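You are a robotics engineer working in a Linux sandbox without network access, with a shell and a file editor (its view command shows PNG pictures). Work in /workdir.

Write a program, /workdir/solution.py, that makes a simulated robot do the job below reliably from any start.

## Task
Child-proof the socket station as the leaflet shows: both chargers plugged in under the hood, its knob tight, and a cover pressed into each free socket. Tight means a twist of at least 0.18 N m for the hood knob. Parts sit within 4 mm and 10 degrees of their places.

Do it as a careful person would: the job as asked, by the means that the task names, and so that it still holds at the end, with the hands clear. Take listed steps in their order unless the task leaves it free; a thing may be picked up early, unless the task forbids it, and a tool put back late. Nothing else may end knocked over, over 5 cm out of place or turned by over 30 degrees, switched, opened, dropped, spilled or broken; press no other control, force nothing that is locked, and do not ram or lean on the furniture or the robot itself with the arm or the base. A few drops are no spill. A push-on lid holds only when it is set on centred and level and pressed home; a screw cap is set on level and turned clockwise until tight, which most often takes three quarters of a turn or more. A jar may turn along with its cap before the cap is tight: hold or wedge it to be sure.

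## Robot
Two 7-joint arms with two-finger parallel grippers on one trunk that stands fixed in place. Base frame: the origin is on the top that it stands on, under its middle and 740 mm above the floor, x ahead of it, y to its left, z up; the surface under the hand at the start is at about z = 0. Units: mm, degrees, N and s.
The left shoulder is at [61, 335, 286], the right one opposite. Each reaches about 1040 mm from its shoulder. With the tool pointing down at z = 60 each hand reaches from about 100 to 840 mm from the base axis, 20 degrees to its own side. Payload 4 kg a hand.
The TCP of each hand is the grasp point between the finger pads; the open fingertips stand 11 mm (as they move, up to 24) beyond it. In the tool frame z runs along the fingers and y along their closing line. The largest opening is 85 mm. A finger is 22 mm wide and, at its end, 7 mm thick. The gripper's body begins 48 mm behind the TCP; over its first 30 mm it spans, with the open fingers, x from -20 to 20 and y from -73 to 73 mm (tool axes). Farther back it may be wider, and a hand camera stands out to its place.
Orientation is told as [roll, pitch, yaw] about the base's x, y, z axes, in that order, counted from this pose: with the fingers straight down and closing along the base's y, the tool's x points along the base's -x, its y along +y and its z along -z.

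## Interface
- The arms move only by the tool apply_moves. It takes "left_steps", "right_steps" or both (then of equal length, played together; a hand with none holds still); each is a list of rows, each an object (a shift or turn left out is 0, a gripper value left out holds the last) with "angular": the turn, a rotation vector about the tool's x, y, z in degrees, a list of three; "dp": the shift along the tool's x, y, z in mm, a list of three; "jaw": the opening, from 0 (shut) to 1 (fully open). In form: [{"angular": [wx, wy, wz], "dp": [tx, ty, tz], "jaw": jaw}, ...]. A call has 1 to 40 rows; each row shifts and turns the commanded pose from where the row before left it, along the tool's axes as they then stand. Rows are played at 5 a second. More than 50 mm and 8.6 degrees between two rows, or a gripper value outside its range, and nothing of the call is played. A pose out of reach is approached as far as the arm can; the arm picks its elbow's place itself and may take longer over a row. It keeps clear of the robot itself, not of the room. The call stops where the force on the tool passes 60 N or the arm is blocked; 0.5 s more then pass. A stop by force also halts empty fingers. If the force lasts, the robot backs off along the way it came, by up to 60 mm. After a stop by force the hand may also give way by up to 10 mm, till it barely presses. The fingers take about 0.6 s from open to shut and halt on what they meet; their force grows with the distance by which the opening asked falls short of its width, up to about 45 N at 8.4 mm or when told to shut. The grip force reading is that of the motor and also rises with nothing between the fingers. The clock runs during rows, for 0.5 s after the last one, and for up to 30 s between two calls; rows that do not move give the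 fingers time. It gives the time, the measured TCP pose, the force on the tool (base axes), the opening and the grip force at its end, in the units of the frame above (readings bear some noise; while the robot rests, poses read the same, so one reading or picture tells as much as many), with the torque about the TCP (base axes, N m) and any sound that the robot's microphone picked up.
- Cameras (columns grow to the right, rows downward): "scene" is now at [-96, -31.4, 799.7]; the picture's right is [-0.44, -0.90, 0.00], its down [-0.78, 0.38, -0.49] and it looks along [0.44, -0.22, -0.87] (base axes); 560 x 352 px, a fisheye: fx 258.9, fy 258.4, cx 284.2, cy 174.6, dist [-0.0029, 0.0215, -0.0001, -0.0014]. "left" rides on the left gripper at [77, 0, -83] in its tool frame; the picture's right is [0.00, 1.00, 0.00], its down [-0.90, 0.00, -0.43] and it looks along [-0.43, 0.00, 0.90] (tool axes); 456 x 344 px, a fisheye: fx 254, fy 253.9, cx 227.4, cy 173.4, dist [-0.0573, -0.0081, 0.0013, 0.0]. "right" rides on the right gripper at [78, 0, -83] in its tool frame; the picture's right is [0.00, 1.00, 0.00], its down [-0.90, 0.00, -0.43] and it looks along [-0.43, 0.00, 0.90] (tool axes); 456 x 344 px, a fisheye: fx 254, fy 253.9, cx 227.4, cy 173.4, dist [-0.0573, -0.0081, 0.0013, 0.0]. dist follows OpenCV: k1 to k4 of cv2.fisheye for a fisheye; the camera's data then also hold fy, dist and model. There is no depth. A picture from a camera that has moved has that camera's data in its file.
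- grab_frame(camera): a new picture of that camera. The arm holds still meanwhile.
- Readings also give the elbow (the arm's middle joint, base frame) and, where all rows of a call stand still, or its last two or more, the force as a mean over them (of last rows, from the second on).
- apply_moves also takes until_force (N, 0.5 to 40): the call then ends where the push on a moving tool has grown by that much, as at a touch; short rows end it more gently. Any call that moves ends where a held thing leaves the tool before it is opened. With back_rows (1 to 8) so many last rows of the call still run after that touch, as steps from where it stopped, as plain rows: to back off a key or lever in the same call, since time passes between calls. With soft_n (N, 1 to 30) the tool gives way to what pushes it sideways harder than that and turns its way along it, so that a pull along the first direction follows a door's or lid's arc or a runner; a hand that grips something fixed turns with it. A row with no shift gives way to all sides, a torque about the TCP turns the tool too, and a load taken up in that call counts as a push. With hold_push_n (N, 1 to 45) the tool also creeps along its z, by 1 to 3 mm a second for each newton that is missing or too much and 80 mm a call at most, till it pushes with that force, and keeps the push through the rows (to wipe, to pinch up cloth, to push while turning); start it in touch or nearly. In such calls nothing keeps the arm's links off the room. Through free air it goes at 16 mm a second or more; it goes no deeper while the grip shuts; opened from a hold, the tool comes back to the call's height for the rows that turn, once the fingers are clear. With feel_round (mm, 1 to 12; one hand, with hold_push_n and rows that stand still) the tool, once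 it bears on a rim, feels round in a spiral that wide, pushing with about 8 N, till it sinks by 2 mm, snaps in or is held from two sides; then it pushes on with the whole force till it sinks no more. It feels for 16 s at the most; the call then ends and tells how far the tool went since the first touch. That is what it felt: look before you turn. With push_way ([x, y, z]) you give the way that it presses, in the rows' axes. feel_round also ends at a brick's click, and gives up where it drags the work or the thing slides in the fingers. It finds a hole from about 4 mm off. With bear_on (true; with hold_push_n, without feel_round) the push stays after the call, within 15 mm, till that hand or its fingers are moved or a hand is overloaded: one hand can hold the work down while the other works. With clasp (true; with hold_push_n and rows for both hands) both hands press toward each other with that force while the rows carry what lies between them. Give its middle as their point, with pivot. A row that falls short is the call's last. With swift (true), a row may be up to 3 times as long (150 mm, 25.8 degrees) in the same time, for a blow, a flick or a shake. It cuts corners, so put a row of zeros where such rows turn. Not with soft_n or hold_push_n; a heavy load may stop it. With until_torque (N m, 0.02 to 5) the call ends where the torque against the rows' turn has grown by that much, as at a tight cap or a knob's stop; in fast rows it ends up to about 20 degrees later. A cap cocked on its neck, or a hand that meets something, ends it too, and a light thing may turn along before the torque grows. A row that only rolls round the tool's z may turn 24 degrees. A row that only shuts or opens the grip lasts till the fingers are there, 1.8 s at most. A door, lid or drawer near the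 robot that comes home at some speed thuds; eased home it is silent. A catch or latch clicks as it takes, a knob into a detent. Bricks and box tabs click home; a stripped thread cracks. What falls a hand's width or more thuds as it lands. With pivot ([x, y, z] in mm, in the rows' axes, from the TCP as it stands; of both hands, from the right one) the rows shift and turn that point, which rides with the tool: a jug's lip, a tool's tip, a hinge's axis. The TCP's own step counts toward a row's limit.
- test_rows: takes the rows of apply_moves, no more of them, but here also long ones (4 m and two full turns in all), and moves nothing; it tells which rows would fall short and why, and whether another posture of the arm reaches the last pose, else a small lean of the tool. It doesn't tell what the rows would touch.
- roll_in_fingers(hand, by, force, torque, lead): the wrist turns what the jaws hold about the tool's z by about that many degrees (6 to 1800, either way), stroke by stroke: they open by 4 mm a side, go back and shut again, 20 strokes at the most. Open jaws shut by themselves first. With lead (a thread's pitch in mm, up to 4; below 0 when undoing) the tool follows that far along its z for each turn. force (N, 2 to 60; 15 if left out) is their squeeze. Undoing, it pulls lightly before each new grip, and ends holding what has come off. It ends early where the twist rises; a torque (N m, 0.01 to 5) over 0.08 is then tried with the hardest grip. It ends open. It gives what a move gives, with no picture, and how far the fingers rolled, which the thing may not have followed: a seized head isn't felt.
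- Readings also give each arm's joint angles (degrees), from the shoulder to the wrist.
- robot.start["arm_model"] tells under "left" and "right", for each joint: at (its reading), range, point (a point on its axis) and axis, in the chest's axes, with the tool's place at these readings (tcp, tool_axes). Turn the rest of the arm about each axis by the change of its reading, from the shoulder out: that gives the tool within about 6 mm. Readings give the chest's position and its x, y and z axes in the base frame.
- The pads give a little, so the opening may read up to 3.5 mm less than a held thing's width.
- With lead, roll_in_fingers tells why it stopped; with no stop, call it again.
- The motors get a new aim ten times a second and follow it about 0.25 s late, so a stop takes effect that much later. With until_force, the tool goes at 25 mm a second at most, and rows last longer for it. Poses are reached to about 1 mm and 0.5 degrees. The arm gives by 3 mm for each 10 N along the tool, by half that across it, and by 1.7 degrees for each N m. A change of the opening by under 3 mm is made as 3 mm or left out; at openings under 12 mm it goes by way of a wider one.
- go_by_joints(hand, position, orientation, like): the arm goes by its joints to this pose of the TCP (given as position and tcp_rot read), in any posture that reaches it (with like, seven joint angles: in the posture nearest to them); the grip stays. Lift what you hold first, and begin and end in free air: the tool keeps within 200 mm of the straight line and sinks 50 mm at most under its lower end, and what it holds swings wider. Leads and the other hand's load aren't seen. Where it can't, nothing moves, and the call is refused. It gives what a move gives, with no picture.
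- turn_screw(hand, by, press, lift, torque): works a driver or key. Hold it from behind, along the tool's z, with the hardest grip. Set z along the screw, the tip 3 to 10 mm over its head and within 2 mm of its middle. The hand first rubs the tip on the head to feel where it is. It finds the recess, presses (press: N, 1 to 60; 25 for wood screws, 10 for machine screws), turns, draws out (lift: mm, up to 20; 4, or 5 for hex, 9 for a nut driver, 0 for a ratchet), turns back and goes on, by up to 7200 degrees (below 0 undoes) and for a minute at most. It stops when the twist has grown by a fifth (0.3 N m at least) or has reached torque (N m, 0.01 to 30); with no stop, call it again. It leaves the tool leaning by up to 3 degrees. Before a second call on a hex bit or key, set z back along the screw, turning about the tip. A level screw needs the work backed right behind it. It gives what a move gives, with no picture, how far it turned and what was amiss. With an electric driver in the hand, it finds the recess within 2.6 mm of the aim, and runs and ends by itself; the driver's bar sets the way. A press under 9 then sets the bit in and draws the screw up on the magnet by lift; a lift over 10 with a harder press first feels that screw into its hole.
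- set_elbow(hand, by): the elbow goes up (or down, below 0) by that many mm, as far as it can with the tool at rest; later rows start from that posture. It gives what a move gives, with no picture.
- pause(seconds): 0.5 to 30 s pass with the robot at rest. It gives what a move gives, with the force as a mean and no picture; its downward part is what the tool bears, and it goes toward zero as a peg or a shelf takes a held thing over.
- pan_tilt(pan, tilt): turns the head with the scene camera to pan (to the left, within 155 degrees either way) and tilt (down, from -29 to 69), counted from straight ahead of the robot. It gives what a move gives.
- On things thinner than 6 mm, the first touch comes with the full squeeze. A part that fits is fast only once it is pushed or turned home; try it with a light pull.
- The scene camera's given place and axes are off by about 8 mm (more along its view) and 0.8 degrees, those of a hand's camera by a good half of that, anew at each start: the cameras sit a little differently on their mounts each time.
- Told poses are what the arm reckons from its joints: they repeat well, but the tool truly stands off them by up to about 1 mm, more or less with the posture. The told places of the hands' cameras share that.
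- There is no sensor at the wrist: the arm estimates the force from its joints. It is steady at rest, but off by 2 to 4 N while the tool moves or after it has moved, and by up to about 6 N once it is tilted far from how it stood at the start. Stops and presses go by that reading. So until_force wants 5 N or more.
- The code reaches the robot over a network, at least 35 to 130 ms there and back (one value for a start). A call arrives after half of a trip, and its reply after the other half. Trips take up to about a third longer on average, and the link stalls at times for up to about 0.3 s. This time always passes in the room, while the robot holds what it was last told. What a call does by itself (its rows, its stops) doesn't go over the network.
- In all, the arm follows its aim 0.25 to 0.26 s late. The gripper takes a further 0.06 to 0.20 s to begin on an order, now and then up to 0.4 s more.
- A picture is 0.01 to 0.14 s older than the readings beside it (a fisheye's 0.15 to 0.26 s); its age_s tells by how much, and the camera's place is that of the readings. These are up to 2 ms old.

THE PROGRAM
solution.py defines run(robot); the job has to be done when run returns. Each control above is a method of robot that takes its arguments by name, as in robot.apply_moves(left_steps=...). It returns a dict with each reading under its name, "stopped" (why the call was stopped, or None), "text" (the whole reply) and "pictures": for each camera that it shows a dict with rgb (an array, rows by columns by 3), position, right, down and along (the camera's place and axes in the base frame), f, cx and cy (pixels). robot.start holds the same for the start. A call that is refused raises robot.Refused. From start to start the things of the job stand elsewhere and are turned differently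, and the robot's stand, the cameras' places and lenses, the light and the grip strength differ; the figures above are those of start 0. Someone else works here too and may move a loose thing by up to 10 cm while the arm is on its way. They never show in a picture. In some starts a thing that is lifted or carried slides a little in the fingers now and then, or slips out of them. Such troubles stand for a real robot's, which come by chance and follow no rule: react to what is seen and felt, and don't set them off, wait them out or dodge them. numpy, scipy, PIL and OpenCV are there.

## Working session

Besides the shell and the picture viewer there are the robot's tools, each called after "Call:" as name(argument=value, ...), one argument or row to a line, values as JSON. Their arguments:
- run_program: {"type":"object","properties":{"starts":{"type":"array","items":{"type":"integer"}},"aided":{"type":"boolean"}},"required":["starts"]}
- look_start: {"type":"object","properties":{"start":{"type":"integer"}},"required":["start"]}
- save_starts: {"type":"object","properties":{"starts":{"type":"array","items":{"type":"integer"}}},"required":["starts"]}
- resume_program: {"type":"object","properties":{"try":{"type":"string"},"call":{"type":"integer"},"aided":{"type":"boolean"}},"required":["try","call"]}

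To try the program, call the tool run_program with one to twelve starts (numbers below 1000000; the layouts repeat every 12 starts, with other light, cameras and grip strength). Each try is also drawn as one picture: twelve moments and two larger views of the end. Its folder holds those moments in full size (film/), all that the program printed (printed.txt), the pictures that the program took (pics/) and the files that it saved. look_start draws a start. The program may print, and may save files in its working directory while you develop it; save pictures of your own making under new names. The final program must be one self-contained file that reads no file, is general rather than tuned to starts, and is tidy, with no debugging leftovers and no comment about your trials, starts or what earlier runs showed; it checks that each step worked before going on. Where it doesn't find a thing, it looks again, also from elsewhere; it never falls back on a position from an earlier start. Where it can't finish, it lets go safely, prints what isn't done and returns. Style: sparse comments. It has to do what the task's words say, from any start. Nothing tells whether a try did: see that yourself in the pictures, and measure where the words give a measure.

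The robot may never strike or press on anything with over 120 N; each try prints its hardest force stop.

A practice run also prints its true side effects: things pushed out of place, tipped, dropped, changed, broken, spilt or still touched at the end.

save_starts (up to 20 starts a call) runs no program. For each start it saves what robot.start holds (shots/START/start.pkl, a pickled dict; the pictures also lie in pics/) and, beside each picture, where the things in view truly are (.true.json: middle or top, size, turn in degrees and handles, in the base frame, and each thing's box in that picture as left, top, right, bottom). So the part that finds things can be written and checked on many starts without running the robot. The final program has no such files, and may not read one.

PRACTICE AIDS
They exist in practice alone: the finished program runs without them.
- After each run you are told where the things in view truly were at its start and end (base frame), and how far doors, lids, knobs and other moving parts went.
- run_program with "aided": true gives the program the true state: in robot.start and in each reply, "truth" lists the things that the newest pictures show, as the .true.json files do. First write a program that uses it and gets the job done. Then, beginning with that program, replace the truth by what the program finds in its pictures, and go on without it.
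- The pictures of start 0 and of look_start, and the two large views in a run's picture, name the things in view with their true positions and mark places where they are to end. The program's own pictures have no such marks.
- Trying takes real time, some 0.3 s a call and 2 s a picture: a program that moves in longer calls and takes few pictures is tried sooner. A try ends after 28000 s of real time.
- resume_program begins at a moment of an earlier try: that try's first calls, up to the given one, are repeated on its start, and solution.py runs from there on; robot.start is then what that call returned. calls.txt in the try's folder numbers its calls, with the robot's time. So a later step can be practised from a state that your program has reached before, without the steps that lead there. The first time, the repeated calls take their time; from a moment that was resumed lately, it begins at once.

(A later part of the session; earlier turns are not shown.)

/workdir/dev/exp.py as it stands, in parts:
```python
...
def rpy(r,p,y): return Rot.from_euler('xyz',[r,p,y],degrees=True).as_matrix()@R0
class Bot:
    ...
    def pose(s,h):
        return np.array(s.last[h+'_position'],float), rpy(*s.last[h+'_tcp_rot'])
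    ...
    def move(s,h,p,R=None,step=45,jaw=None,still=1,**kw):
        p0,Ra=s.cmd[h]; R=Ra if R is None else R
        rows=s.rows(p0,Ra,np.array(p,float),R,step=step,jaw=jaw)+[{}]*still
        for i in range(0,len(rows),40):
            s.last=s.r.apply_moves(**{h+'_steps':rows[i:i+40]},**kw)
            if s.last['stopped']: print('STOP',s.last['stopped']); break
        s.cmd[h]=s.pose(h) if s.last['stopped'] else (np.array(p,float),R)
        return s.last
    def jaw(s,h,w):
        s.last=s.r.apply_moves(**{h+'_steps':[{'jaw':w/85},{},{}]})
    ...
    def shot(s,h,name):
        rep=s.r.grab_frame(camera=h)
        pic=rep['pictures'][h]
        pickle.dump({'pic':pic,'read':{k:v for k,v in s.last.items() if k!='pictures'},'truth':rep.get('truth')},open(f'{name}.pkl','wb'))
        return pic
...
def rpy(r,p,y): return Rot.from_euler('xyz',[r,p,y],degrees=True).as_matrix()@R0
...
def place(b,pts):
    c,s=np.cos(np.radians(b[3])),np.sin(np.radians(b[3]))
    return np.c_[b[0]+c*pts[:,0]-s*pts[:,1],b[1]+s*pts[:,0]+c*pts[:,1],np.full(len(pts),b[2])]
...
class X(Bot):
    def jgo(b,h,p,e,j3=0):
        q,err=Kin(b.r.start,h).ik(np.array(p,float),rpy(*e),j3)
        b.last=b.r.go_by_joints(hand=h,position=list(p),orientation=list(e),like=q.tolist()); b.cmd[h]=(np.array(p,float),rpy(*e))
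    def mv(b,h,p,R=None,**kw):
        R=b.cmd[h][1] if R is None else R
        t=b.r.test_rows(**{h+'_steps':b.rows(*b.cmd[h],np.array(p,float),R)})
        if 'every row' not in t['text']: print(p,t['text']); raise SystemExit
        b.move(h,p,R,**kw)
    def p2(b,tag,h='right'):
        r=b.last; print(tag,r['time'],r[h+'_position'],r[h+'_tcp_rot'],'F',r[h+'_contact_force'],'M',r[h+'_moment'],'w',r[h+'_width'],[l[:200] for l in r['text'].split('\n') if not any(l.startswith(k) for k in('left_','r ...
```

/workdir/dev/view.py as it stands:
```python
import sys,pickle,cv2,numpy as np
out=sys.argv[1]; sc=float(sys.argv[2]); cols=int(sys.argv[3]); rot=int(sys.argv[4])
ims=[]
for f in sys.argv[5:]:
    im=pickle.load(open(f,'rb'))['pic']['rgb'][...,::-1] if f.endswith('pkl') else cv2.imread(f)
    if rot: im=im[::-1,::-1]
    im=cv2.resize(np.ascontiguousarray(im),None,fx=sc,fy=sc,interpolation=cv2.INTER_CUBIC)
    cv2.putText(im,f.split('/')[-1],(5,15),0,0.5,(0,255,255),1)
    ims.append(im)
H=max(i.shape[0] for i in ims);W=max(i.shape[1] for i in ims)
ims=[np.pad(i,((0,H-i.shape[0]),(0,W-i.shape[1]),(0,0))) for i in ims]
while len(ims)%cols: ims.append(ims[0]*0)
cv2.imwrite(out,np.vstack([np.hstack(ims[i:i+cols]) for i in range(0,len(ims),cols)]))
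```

```bash
cd /workdir; D=$(ls -d runs/* | tail -1); cat $D/printed.txt | grep -v STOP| cut -c1-250 | head -22
```

```text
cal 32 [  1.09   8.94  -2.45   0.72  -0.27  -0.03 269.73  88.36  36.57   0.23] 2.9058333721157474
cal 38 [  0.63   3.56  -1.78  -0.86  -0.15   0.18 269.66  88.34  35.23   0.01] 0.17730227984852598
socket [239.67  54.33  35.23]
0 0 0 start [ 0.13 -0.73 42.57] 41.3 [240.0, 54.3, 71.3] [-0.2, 0.0, -89.7] F [-0.8, 0.2, 1.4] M [0.11, 0.03, 0.25] w 32.4 []
0.7 0 0 start [ 1.53  0.17 42.57] 47.3 [240.0, 54.9, 71.4] [-0.3, 0.0, -89.6] F [-3.2, 0.1, 2.7] M [0.06, -0.12, 0.18] w 32.4 []
-0.7 0 0 start [ 0.03 -0.03 43.07] 53.3 [239.8, 54.6, 71.4] [0.0, 0.0, -89.7] F [2.5, 0.0, 2.1] M [0.03, -0.08, 0.26] w 32.4 []
1.4 0 0 start [ 2.43 -0.03 42.87] 59.2 [242.2, 54.8, 74.4] [-0.2, -0.1, -89.7] F [0.1, -1.8, 1.1] M [0.31, -0.09, 0.32] w 32.4 []
-1.4 0 0 start [-1.47  0.37 42.07] 65.1 [238.4, 55.0, 74.5] [-0.1, -0.1, -89.7] F [0.6, -0.5, 1.6] M [0.11, 0.01, 0.16] w 32.4 []
2.2 0 0 start [ 2.63 -0.63 41.77] 70.8 [242.5, 54.1, 74.2] [0.3, 0.3, -90.1] F [0.2, -0.7, 1.2] M [0.03, -0.01, 0.2] w 32.4 []
-2.2 0 0 start [-2.57  0.07 42.47] 76.7 [237.4, 54.6, 74.0] [-0.2, -0.1, -90.1] F [-0.1, -0.8, 1.3] M [0.09, -0.05, 0.14] w 32.4 []
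0 0.7 0 start [-0.47  0.27 42.07] 82.7 [240.0, 54.6, 71.2] [-0.2, -0.1, -90.1] F [-0.1, -1.4, 3.3] M [0.03, -0.09, 0.11] w 32.4 []
0 -0.7 0 start [-0.27 -1.13 42.47] 88.7 [239.9, 54.2, 71.7] [-0.2, 0.1, -90.1] F [-0.6, 1.6, 3.7] M [0.13, -0.16, 0.24] w 32.4 []
0 1.4 0 start [-0.07  1.27 41.87] 94.8 [239.9, 55.6, 73.3] [-0.2, -0.2, -90.1] F [0.2, -0.3, 1.1] M [0.0, -0.04, 0.2] w 32.4 []
0 -1.4 0 start [-0.17 -1.43 42.47] 100.8 [239.8, 54.2, 71.5] [-0.1, 0.3, -90.0] F [-1.9, 2.0, 1.3] M [0.16, -0.34, 0.04] w 32.4 []
0 2.2 0 start [ 0.03  2.37 42.37] 106.6 [239.8, 56.6, 74.3] [-0.2, 0.0, -90.1] F [0.5, -0.5, 1.4] M [-0.06, 0.08, 0.1] w 32.4 []
0 -2.2 0 start [ 0.73 -1.83 41.77] 112.6 [239.9, 54.0, 71.7] [-0.1, 0.3, -90.0] F [-0.1, 1.7, 4.1] M [0.17, -0.06, 0.14] w 32.4 []
0 0 4 start [ 0.23  0.87 41.77] 118.7 [239.9, 54.4, 71.9] [-0.1, 0.1, -85.9] F [-0.8, 0.1, 2.4] M [-0.16, -0.2, 0.06] w 32.4 []
0 0 -4 start [ 0.33 -0.23 41.67] 124.7 [239.8, 54.5, 72.1] [-0.1, -0.3, -94.0] F [0.0, -1.1, 5.0] M [-0.02, 0.04, 0.18] w 32.4 []
0 0 8 start [-0.17  0.07 41.37] 130.8 [240.0, 54.3, 72.7] [0.1, 0.1, -82.4] F [-0.6, -1.9, 2.0] M [0.19, -0.22, 0.13] w 32.4 []
0 0 12 start [ 0.03 -0.63 41.37] 136.7 [239.4, 54.3, 73.5] [0.2, 0.1, -78.1] F [0.7, -0.7, 1.2] M [0.15, 0.09, 0.11] w 32.4 []
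push 72 141.6 [239.9, 54.7, 72.5] [0.1, 0.1, -90.0] F [0.2, -1.4, 1.7] M [0.19, -0.06, 0.13] w 32.4 []
push 70 142.9 [239.6, 54.4, 70.9] [0.1, 0.1, -89.9] F [-0.2, -1.5, 2.0] M [0.16, -0.06, 0.07] w 32.4 []
```

```bash
cd /workdir; cp dev/exp.py solution.py; cat >> solution.py <<'E'
def run(robot):
    b=X(robot); h='right'
    b.jgo('left',[430,420,500],[0,0,180])
    b.jgo('right',[350,-100,300],[0,0,0])
    blk=np.array([269.7,88.5,34,0])
    b.mv(h,[270,150,170],rpy(0,0,-90))
    for p,sx in (([342.3,211.8,58],30),([286.6,217.6,58],-30)):
        R=rpy(0,0,-96)
        b.mv(h,[p[0],p[1],160],R,jaw=43/85); b.shot(h,f'ch{sx}_a'); b.mv(h,p,R,step=20); b.p2('down'); b.shot(h,f'ch{sx}_b'); b.jaw(h,0); b.p2('grip'); b.mv(h,[p[0],p[1],160],R,step=20); b.shot(h,f'ch{sx}_c')
        S=place(blk,np.array([[sx,34.]]))[0]
        R=rpy(0,0,0)
        b.mv(h,[S[0],S[1],160],R)
        b.mv(h,[S[0],S[1],90],R,step=15); b.shot(h,f'ch{sx}_d')
        b.move(h,[S[0],S[1],78],R,step=2,until_force=8); b.p2('touch')
        b.last=robot.apply_moves(right_steps=[{}]*20,hold_push_n=45); b.p2('push'); b.cmd[h]=b.pose(h)
        b.jaw(h,46); b.p2('open'); b.mv(h,[S[0],S[1],160],R,step=20); b.p2('up'); b.shot(h,f'ch{sx}_e')
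    S=place(blk,np.array([[0,34.]]))[0]
    b.mv(h,[S[0],S[1],140],R,jaw=0); b.move(h,[S[0],S[1],105],R,step=1,until_force=6); b.p2('stud')
    b.mv(h,[S[0],S[1],180],R)
    b.mv(h,[430,-420,500],rpy(0,0,-90))
    h='left'; p=[379,328,50]; R=rpy(0,0,175)
    b.mv(h,[p[0],p[1],150],R,jaw=70/85); b.mv(h,p,R,step=20); b.jaw(h,0); b.mv(h,[p[0],p[1],170],R,step=20); b.shot(h,'hood_a')
    R=rpy(0,0,180); b.mv(h,[S[0],S[1],170],R); b.shot(h,'hood_b');b.mv(h,[S[0],S[1],110],R,step=10); b.p2('hood',h); b.shot(h,'hood_c')
    b.move(h,[S[0],S[1],78],R,step=2,until_force=8); b.p2('hood',h); b.shot(h,'hood_d'); b.jaw(h,70)
    b.mv(h,[S[0],S[1],170],R); b.shot(h,'hood_e'); b.mv(h,[430,420,500],R)
    h='right'; R=rpy(0,0,-90)
    b.mv(h,[300,50,200],R); p=[289,311,28]
    b.mv(h,[p[0],p[1],150],rpy(0,0,0),jaw=44/85); b.mv(h,p,step=20); b.jaw(h,0); b.mv(h,[p[0],p[1],160],step=20)
    b.mv(h,[S[0],S[1],160],rpy(0,0,0)); b.mv(h,[S[0],S[1],135],step=10); b.shot(h,'knob_a')
    b.move(h,[S[0],S[1],110],step=1,until_force=6); b.p2('knob'); b.shot(h,'knob_b')
    for i in range(8):
        b.last=robot.roll_in_fingers(hand=h,by=360,force=20,torque=0.3,lead=1.0); b.p2('roll'); b.shot(h,f'knob_r{i}')
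        t=robot.grab_frame(camera=h)['truth']; print([x for x in t if 'knob' in x['name']])
        if 'tight' in b.last['text'] or 'twist' in b.last['text']: break
    b.cmd[h]=b.pose(h); b.mv(h,b.cmd[h][0]+[0,0,80])
E
```

```text
(no output)
```

Call:
run_program(
  starts=[1],
  aided=true,
)

```text
start 1: the program ran to its end; ended at 304 s after 111 calls; force stops 0; side effects: none; picture: runs/010_start1/film.png
truly, at the start (base frame, mm): charger hood middle [379.0, 328.0, 25.0], turned -95.0 degrees; wall charger middle [342.0, 212.0, 34.0], turned -96.0 degrees; wall charger middle [287.0, 218.0, 34.0], turned -96.0 degrees; socket cover middle [231.0, 223.0, 21.0], turned -96.0 degrees; socket cover middle [175.0, 229.0, 21.0], turned -96.0 degrees; socket cover middle [358.0, -336.0, 21.0], turned -88.0 degrees; socket cover middle [302.0, -338.0, 21.0], turned -88.0 degrees; socket cover middle [246.0, -340.0, 21.0], turned -88.0 degrees; socket cover middle [191.0, -342.0, 21.0], turned -88.0 degrees; hood knob middle [289.0, 311.0, 9.0], turned 172.0 degrees; socket leaflet middle [561.0, 24.0, 133.0], turned -85.0 degrees; plug rail middle [274.0, -339.0, 11.0], turned -88.0 degrees; plug rail middle [259.0, 221.0, 11.0], turned -96.0 degrees
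truly, at the end (base frame, mm): charger hood middle [269.0, 122.0, 59.0], turned -90.0 degrees; wall charger middle [300.0, 123.0, 46.0], turned 0.0 degrees; wall charger middle [240.0, 123.0, 46.0], turned 0.0 degrees; socket cover middle [232.0, 223.0, 21.0], turned -97.0 degrees; socket cover middle [176.0, 229.0, 21.0], turned -97.0 degrees; socket cover middle [358.0, -336.0, 21.0], turned -88.0 degrees; socket cover middle [302.0, -338.0, 21.0], turned -88.0 degrees; socket cover middle [246.0, -340.0, 21.0], turned -88.0 degrees; socket cover middle [191.0, -342.0, 21.0], turned -88.0 degrees; hood knob middle [270.0, 123.0, 93.0], turned 171.0 degrees; plug rail middle [261.0, 219.0, 11.0], turned -97.0 degrees; socket leaflet middle [561.0, 24.0, 133.0], turned -85.0 degrees
long as the tool got
stud 61.9 [269.5, 121.8, 119.9] [-0.1, 0.0, 0.3] F [-0.4, -0.7, 2.7] M [0.05, -0.17, 0.07] w 0.0 []
hood 79.0 [268.7, 121.3, 111.3] [0.4, 0.0, 179.9] F [0.6, -0.5, 0.5] M [-0.04, 0.04, -0.13] w 54.0 []
STOP stopped in row 16 (left hand): the force on the tool changed by as much as was asked; the commanded pose now lies on the row's line, as far along as the tool got
hood 82.8 [268.9, 121.8, 84.6] [0.4, 0.0, 179.9] F [-1.9, -1.1, 2.8] M [0.21, -0.1, -0.07] w 54.0 []
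STOP stopped in row 21 (right hand): the force on the tool changed by as much as was asked; the commanded pose now lies on the row's line, as far along as the tool got
knob 109.3 [265.5, 122.9, 119.3] [0.0, 0.3, 0.2] F [-0.8, -0.5, 1.8] M [0.14, -0.15, 0.24] w 29.7 []
roll 131.9 [269.7, 122.9, 118.1] [-0.5, -0.3, -180.0] F [-0.9, -0.5, 0.7] M [0.18, -0.21, 0.09] w 44.4 ['fingers rolled: 360.0', 'strokes: 3']
[{'name': 'hood knob', 'centre': [270.0, 123.0, 98.0], 'size': [30.0, 30.0, 18.0], 'yaw': 169.0, 'tilt': 0, 'foot_top_z': [89.0, 107.0]}]
roll 164.3 [269.6, 122.4, 117.4] [-0.9, -0.6, 179.7] F [0.5, -1.2, 1.0] M [0.15, 0.01, 0.05] w 44.4 ['fingers rolled: 360.0', 'strokes: 4']
[{'name': 'hood knob', 'centre': [270.0, 123.0, 97.0], 'size': [30.0, 30.0, 18.0], 'yaw': 166.0, 'tilt': 0, 'foot_top_z': [88.0, 106.0]}]
roll 196.7 [269.6, 122.3, 116.7] [-1.4, -0.6, 179.1] F [-0.4, -1.0, 1.5] M [0.18, -0.02, 0.15] w 44.4 ['fingers rolled: 360.0', 'strokes: 4']
[{'name': 'hood knob', 'centre': [270.0, 123.0, 96.0], 'size': [30.0, 30.0, 18.0], 'yaw': 165.0, 'tilt': 0, 'foot_top_z': [87.0, 105.0]}]
roll 230.6 [269.8, 122.3, 116.5] [-1.5, -0.6, 179.0] F [0.7, -0.9, 1.6] M [0.16, 0.03, 0.11] w 44.4 ['fingers rolled: 360.0', 'strokes: 4']
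[{'name': 'hood knob', 'centre': [270.0, 123.0, 95.0], 'size': [30.0, 30.0, 18.0], 'yaw': 165.0, 'tilt': 0, 'foot_top_z': [86.0, 104.0]}]
roll 262.9 [270.3, 122.3, 115.6] [-2.1, -0.9, 178.5] F [-1.1, -1.6, 0.5] M [0.1, -0.19, 0.05] w 44.4 ['fingers rolled: 360.0', 'strokes: 4']
[{'name': 'hood knob', 'centre': [270.0, 123.0, 94.0], 'size': [30.0, 30.0, 18.0], 'yaw': 164.0, 'tilt': 0, 'foot_top_z': [85.0, 103.0]}]
roll 302.9 [270.2, 122.5, 115.2] [-1.5, -1.0, -173.9] F [0.0, -0.9, 1.1] M [0.11, -0.04, 0.15] w 44.4 ['fingers rolled: 327.0', 'strokes: 5', 'stopped: the twist at the wrist rose to the torque asked for']
[{'name': 'hood knob', 'centre': [270.0, 123.0, 93.0], 'size': [30.0, 30.0, 18.0], 'yaw': 171.0, 'tilt': 0, 'foot_top_z': [84.0, 102.0]}]
```

```bash
cd /workdir; D=$(ls -d runs/* | tail -1); cat $D/printed.txt | grep -v STOP| cut -c1-600 | head -24
```

```text
down 16.6 [342.0, 211.8, 58.5] [0.1, 0.0, -95.9] F [0.0, -0.5, 1.0] M [-0.07, -0.04, 0.07] w 43.5 []
grip 18.0 [342.1, 211.8, 58.7] [0.1, 0.0, -95.8] F [-0.1, -0.6, 1.1] M [-0.05, -0.07, 0.06] w 33.9 []
touch 27.1 [299.7, 122.8, 81.8] [0.2, 0.0, 0.2] F [-0.5, -0.7, 6.4] M [-0.12, -0.06, 0.16] w 33.9 []
push 31.6 [299.8, 123.0, 69.9] [0.1, -0.2, 0.1] F [-5.5, -12.1, 44.5] M [-0.38, 0.2, 0.22] w 33.9 ['heard: snap']
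open 33.4 [299.7, 122.9, 69.9] [0.1, -0.2, 0.0] F [0.3, 0.0, 1.6] M [-0.03, -0.06, 0.19] w 45.6 []
up 35.2 [299.8, 122.0, 137.2] [-0.2, 0.2, 0.1] F [-1.8, -0.3, 0.5] M [-0.07, -0.35, 0.01] w 45.6 []
down 40.5 [287.6, 219.7, 44.1] [-0.1, 0.1, -95.9] F [0.3, -2.6, 15.9] M [0.01, 0.07, 0.31] w 43.2 []
grip 42.1 [287.9, 220.4, 45.3] [0.0, 0.4, -95.9] F [-2.0, -1.1, 16.3] M [-0.06, -0.29, -0.04] w 33.9 []
touch 51.0 [239.6, 123.1, 62.9] [0.1, 0.1, -0.3] F [0.8, -0.6, 1.5] M [0.08, 0.06, 0.15] w 33.9 []
push 55.5 [239.8, 123.0, 57.2] [0.0, 0.1, -0.3] F [-3.6, -11.9, 45.9] M [-0.54, 0.19, 0.28] w 33.9 ['heard: snap']
open 57.3 [239.7, 122.9, 57.3] [0.1, 0.1, -0.3] F [0.4, -0.5, 0.8] M [0.05, -0.06, 0.28] w 45.6 []
up 59.3 [239.7, 121.6, 137.5] [-0.1, 0.1, 0.2] F [0.1, -0.3, 1.5] M [0.06, -0.1, 0.01] w 45.6 []
stud 61.9 [269.5, 121.8, 119.9] [-0.1, 0.0, 0.3] F [-0.4, -0.7, 2.7] M [0.05, -0.17, 0.07] w 0.0 []
hood 79.0 [268.7, 121.3, 111.3] [0.4, 0.0, 179.9] F [0.6, -0.5, 0.5] M [-0.04, 0.04, -0.13] w 54.0 []
hood 82.8 [268.9, 121.8, 84.6] [0.4, 0.0, 179.9] F [-1.9, -1.1, 2.8] M [0.21, -0.1, -0.07] w 54.0 []
knob 109.3 [265.5, 122.9, 119.3] [0.0, 0.3, 0.2] F [-0.8, -0.5, 1.8] M [0.14, -0.15, 0.24] w 29.7 []
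roll 131.9 [269.7, 122.9, 118.1] [-0.5, -0.3, -180.0] F [-0.9, -0.5, 0.7] M [0.18, -0.21, 0.09] w 44.4 ['fingers rolled: 360.0', 'strokes: 3']
[{'name': 'hood knob', 'centre': [270.0, 123.0, 98.0], 'size': [30.0, 30.0, 18.0], 'yaw': 169.0, 'tilt': 0, 'foot_top_z': [89.0, 107.0]}]
roll 164.3 [269.6, 122.4, 117.4] [-0.9, -0.6, 179.7] F [0.5, -1.2, 1.0] M [0.15, 0.01, 0.05] w 44.4 ['fingers rolled: 360.0', 'strokes: 4']
[{'name': 'hood knob', 'centre': [270.0, 123.0, 97.0], 'size': [30.0, 30.0, 18.0], 'yaw': 166.0, 'tilt': 0, 'foot_top_z': [88.0, 106.0]}]
roll 196.7 [269.6, 122.3, 116.7] [-1.4, -0.6, 179.1] F [-0.4, -1.0, 1.5] M [0.18, -0.02, 0.15] w 44.4 ['fingers rolled: 360.0', 'strokes: 4']
[{'name': 'hood knob', 'centre': [270.0, 123.0, 96.0], 'size': [30.0, 30.0, 18.0], 'yaw': 165.0, 'tilt': 0, 'foot_top_z': [87.0, 105.0]}]
roll 230.6 [269.8, 122.3, 116.5] [-1.5, -0.6, 179.0] F [0.7, -0.9, 1.6] M [0.16, 0.03, 0.11] w 44.4 ['fingers rolled: 360.0', 'strokes: 4']
[{'name': 'hood knob', 'centre': [270.0, 123.0, 95.0], 'size': [30.0, 30.0, 18.0], 'yaw': 165.0, 'tilt': 0, 'foot_top_z': [86.0, 104.0]}]
```

```bash
cd /workdir; D=runs/010_start1; python3 dev/view.py dev/v1.png 1 4 1 $D/ch30_[abcde].pkl $D/ch-30_[ae].pkl $D/hood_[bce].pkl $D/knob_[ab].pkl $D/knob_r0.pkl $D/knob_r5.pkl runs/009_start1/in[02].pkl; tail -22 $D/calls.txt | tr '\n' ';'
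```

```text
90 109.3 s apply_moves;91 109.4 s grab_frame;92 131.9 s roll_in_fingers;93 132.0 s grab_frame;94 132.1 s grab_frame;95 164.3 s roll_in_fingers;96 164.3 s grab_frame;97 164.3 s grab_frame;98 196.7 s roll_in_fingers;99 196.7 s grab_frame;100 196.8 s grab_frame;101 230.6 s roll_in_fingers;102 230.6 s grab_frame;103 230.7 s grab_frame;104 262.9 s roll_in_fingers;105 262.9 s grab_frame;106 263.0 s grab_frame;107 302.9 s roll_in_fingers;108 303.0 s grab_frame;109 303.0 s grab_frame;110 303.1 s test_rows;111 304.2 s apply_moves;
```

View /workdir/dev/v1.png

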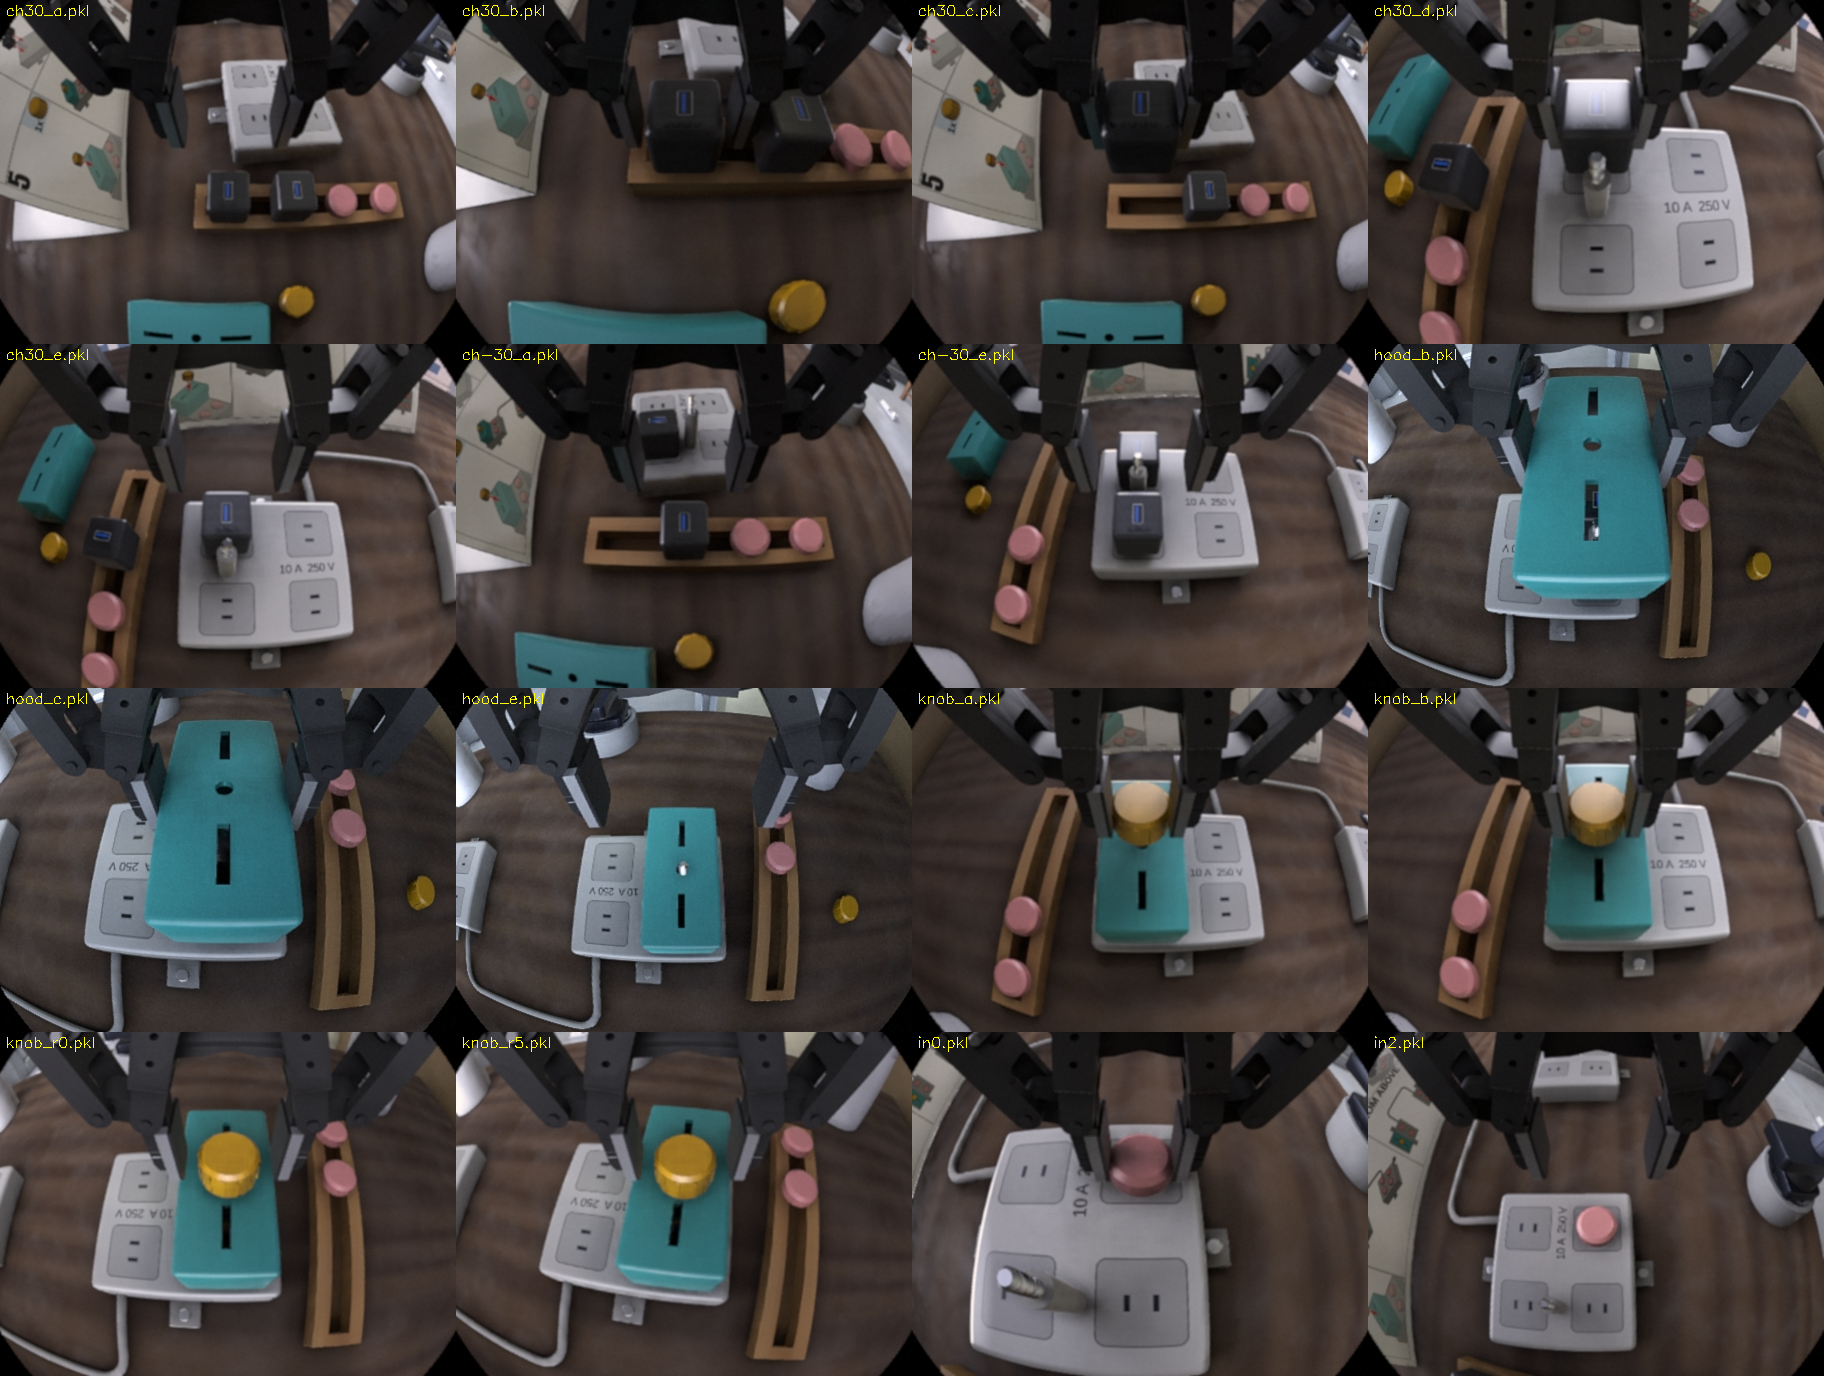

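```bash
cd /workdir; ls; ls dev runs; cat dev/base.py dev/kin.py dev/geo.py dev/cal.py
```

```text
dev
pics
runs
shots
solution.py
start0
dev:
ba.py
base.py
cal.py
exp.py
fix_left.npy
fix_right.npy
geo.py
k1.py
k2.py
kin.py
o1.py
o_left.png
o_right.png
sheet.py
sheet0.png
sheet1.png
sheet2.py
v1.png
v2.png
v3.png
view.py
z1.py

runs:
002_start1
003_start1
004_start1
005_start1
006_start1
007_start1
009_start1
010_start1
import numpy as np, cv2, pickle
from scipy.spatial.transform import Rotation as Rot
R0=np.diag([-1.,1,-1])
def rpy(r,p,y): return Rot.from_euler('xyz',[r,p,y],degrees=True).as_matrix()@R0
class Bot:
    def __init__(s,robot):
        s.r=robot; s.last=robot.start; s.cmd={h:s.pose(h) for h in('left','right')}
    def pose(s,h):
        return np.array(s.last[h+'_position'],float), rpy(*s.last[h+'_tcp_rot'])
    def rows(s,p0,Ra,p1,Rb,step=45,turn=8,jaw=None,n=1):
        rv=Rot.from_matrix(Ra.T@Rb).as_rotvec()
        n=max(n,int(np.ceil(np.linalg.norm(p1-p0)/step)),int(np.ceil(np.degrees(np.linalg.norm(rv))/turn)))
        out=[];R=Ra
        for i in range(n):
            row={'dp':(R.T@(p1-p0)/n).tolist(),'angular':np.degrees(rv/n).tolist()}
            if jaw is not None: row['jaw']=jaw
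            out.append(row); R=R@Rot.from_rotvec(rv/n).as_matrix()
        return out
    def move(s,h,p,R=None,step=45,jaw=None,still=1,**kw):
        p0,Ra=s.cmd[h]; R=Ra if R is None else R
        rows=s.rows(p0,Ra,np.array(p,float),R,step=step,jaw=jaw)+[{}]*still
        for i in range(0,len(rows),40):
            s.last=s.r.apply_moves(**{h+'_steps':rows[i:i+40]},**kw)
            if s.last['stopped']: print('STOP',s.last['stopped']); break
        s.cmd[h]=s.pose(h) if s.last['stopped'] else (np.array(p,float),R)
        return s.last
    def jaw(s,h,w):
        s.last=s.r.apply_moves(**{h+'_steps':[{'jaw':w/85},{},{}]})
    def pr(s,tag,h='left'):
        r=s.last; print(tag,r['time'],r[h+'_position'],r[h+'_tcp_rot'],'F',r[h+'_contact_force'],'M',r[h+'_moment'],'w',r[h+'_width'],r[h+'_gripper_force'],r[h+'_joint angles'],[l for l in r['text'].split('\n') if not any(l.startswith(k) for k in('left','right','time','chest','head'))])
    def shot(s,h,name):
        rep=s.r.grab_frame(camera=h)
        pic=rep['pictures'][h]
        pickle.dump({'pic':pic,'read':{k:v for k,v in s.last.items() if k!='pictures'},'truth':rep.get('truth')},open(f'{name}.pkl','wb'))
        return pic
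    def cam_at(s,h,c,R,**kw):
        return s.move(h,np.array(c,float)-R@np.array([77,0,-83.]),R,**kw)
import numpy as np, pickle
from scipy.spatial.transform import Rotation as Rot
R0=np.diag([-1.,1,-1])
def rpy(r,p,y): return Rot.from_euler('xyz',[r,p,y],degrees=True).as_matrix()@R0
def axang(a,t):
    K=np.array([[0,-a[2],a[1]],[a[2],0,-a[0]],[-a[1],a[0],0]]); t=np.radians(t)
    return np.eye(3)+np.sin(t)*K+(1-np.cos(t))*K@K
class Kin:
    def __init__(s,start,h):
        m=start['arm_model'][h]; C=np.array(start['chest axes']).T; c=np.array(start['chest position'])
        s.q0=np.array(m['at']); s.lim=np.array(m['range']); s.pt=np.array(m['point'])@C.T+c
        s.ax=np.array(m['axis'])@C.T; s.ax/=np.linalg.norm(s.ax,axis=1)[:,None]
        s.tcp=C@m['tcp']+c; s.R=C@np.array(m['tool_axes']).T
    def fk(s,q):
        R=np.eye(3);t=np.zeros(3);P=[];A=[]
        for i in range(7):
            P.append(R@s.pt[i]+t);A.append(R@s.ax[i])
            M=axang(s.ax[i],q[i]-s.q0[i]); t=t+R@(s.pt[i]-M@s.pt[i]); R=R@M
        return R@s.tcp+t,R@s.R,np.array(P),np.array(A)
    def ik(s,p,R,j3=0.,q=None):
        w=p-R[:,2]*309.5-s.fk0()[1]; sg=s.sg
        if q is None:
            d=min(np.linalg.norm(w),730); e=np.degrees(np.arccos(np.clip((d*d-421**2-314**2)/(2*421*314),-1,1)))
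            a=np.degrees(np.arctan2(np.hypot(w[0],w[1]),w[2])-np.arctan2(314*np.sin(np.radians(e)),421+314*np.cos(np.radians(e))))
            az=np.degrees(np.arctan2(w[1],w[0])); yaw=np.degrees(np.arctan2(-R[1,0],-R[0,0]))
            q=np.array([sg*az,a,j3,e,0,180-a-e,(sg*(yaw-az))%360-180])
        q=np.array(q,float); q[2]=j3; idx=[0,1,3,4,5,6]
        for it in range(40):
            t,M,P,A=s.fk(q)
            err=np.r_[p-t,300*Rot.from_matrix(R@M.T).as_rotvec()]
            if np.abs(err).max()<0.05: break
            J=np.vstack([np.cross(A,t-P).T,300*A.T])[:,idx]
            dq=np.degrees(np.linalg.solve(J.T@J+25*np.eye(6),J.T@err))
            q[idx]+=dq*min(1,20/np.abs(dq).max())
        return (q+180)%360-180,np.abs(err).max()
    def fk0(s):
        _,_,P,A=s.fk(np.zeros(7)); s.sg=np.sign(A[0,2]); return P
    def track(s,q,p1,R1):
        q=np.array(q,float); p0,Ra,_,_=s.fk(q); rv=Rot.from_matrix(R1@Ra.T).as_rotvec()
        n=int(max(1,np.linalg.norm(p1-p0)/25,np.degrees(np.linalg.norm(rv))/6))+1; out=[]
        for i in range(1,n+1):
            p=p0+(p1-p0)*i/n; R=Rot.from_rotvec(rv*i/n).as_matrix()@Ra
            for it in range(2):
                t,M,P,A=s.fk(q)
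                err=np.r_[p-t,300*Rot.from_matrix(R@M.T).as_rotvec()]
                J=np.vstack([np.cross(A,t-P).T,300*A.T])
                q=q+np.degrees(J.T@np.linalg.solve(J@J.T+25*np.eye(6),err))
            out.append((q,P))
        return out
import numpy as np, cv2, pickle
from scipy.spatial.transform import Rotation as Rot
from scipy.optimize import least_squares
class View:
    def __init__(s,pic,fix=np.zeros(6)):
        s.pic=pic; s.rgb=pic['rgb']
        A=np.stack([pic['right'],pic['down'],pic['along']],1).astype(float)
        u,_,vt=np.linalg.svd(A); s.A0=u@vt; s.p0=np.array(pic['position'],float)
        s.f=np.array([pic['f'],pic['fy']]); s.c=np.array([pic['cx'],pic['cy']]); s.k=np.array(pic['dist'])
        s.set(fix)
    def set(s,fix):
        s.p=s.p0+s.A0@fix[:3]; s.A=s.A0@Rot.from_rotvec(np.radians(fix[3:6])).as_matrix()
        s.fs=1+(fix[6]/100 if len(fix)>6 else 0)
        s.dc=fix[7:9] if len(fix)>7 else 0
        return s
    def project(s,P):
        q=(np.asarray(P,float)-s.p)@s.A
        r=np.hypot(q[...,0],q[...,1])+1e-9; t=np.arctan2(r,q[...,2]); t2=t*t
        d=t*(1+t2*(s.k[0]+t2*(s.k[1]+t2*(s.k[2]+t2*s.k[3]))))
        return q[...,:2]*(d/r)[...,None]*s.f*s.fs+s.c+s.dc
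    def ray(s,uv):
        m=(np.asarray(uv,float)-s.c-s.dc)/s.f/s.fs; d=np.linalg.norm(m,axis=-1)+1e-9; t=d.copy()
        for _ in range(12):
            t2=t*t; t=d/(1+t2*(s.k[0]+t2*(s.k[1]+t2*(s.k[2]+t2*s.k[3]))))
        return np.concatenate([m*(np.sin(t)/d)[...,None],np.cos(t)[...,None]],-1)@s.A.T
    def at(s,uv,z):
        r=s.ray(uv); return s.p+r*((z-s.p[2])/r[...,2])[...,None]
    def ortho(s,c,z,half,res,yaw=0):
        n=int(round(half/res)); g=np.arange(n,-n-1,-1)*res
        a,b=np.meshgrid(g,g,indexing='ij'); cs,sn=np.cos(np.radians(yaw)),np.sin(np.radians(yaw))
        P=np.stack([c[0]+a*cs-b*sn,c[1]+a*sn+b*cs,a*0+z],-1)
        uv=s.project(P).astype(np.float32)
        return cv2.remap(s.rgb,uv[...,0],uv[...,1],cv2.INTER_CUBIC),P
def load(f): return pickle.load(open(f,'rb'))
def triangulate(views,uvs):
    M=np.zeros((3,3));b=np.zeros(3)
    for v,uv in zip(views,uvs):
        r=v.ray(np.array(uv,float)); N=np.eye(3)-np.outer(r,r); M+=N; b+=N@v.p
    return np.linalg.solve(M,b)
def slot_model(half):
    return np.array([[sx*30+d*6.35,sy*half] for sx in(1,-1) for sy in(1,-1) for d in (1,-1)])
def place(b,pts):
    c,s=np.cos(np.radians(b[3])),np.sin(np.radians(b[3]))
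    return np.c_[b[0]+c*pts[:,0]-s*pts[:,1],b[1]+s*pts[:,0]+c*pts[:,1],np.full(len(pts),b[2])]
def slots(v,b,half,reach):
    res=0.4; out=[]
    g=np.arange(-12,13)*res; a,c=np.meshgrid(g[2:-2],np.arange(-16,17)*res,indexing='ij')
    T=-cv2.GaussianBlur(((abs(a)<1.1)&(abs(c)<3.75)).astype(np.float32),(0,0),1.8)
    for j,P in enumerate(place(b,slot_model(half))):
        im,G=v.ortho(P,P[2],reach+6.8,res,b[3])
        s=cv2.matchTemplate(im.astype(np.float32).mean(2),T,cv2.TM_CCOEFF_NORMED)
        n=int(reach/res); s[:s.shape[0]//2-n]=0; s[s.shape[0]//2+n+1:]=0
        i,k=np.unravel_index(s.argmax(),s.shape)
        if s[i,k]<0.8 or not(0<i<s.shape[0]-1 and 0<k<s.shape[1]-1): continue
        di=(s[i+1,k]-s[i-1,k])/(2*(2*s[i,k]-s[i+1,k]-s[i-1,k])); dk=(s[i,k+1]-s[i,k-1])/(2*(2*s[i,k]-s[i,k+1]-s[i,k-1]))
        i+=T.shape[0]//2;k+=T.shape[1]//2
        out.append((j,v.project(G[i,k]+di*(G[i+1,k]-G[i,k])+dk*(G[i,k+1]-G[i,k]))))
    return out
def calibrate(vs,b,half):
    x=np.r_[np.zeros(6),b]
    for reach in (6,2):
        ob=[(v,j,uv) for v in vs for j,uv in slots(v.set(x[:6]),x[6:],half,reach)]
        def res(x):
            X=place(x[6:],slot_model(half))
            for v in vs: v.set(x[:6])
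            return np.concatenate([v.project(X[j])-uv for v,j,uv in ob]+[[(x[8]-34)*0.5],x[:3]/30,x[3:6]/3])
        r=least_squares(res,x,loss='soft_l1',f_scale=0.4); x=r.x
        print('cal',len(ob),x,np.sqrt((r.fun**2).mean()))
    return x[:6],x[6:]
```

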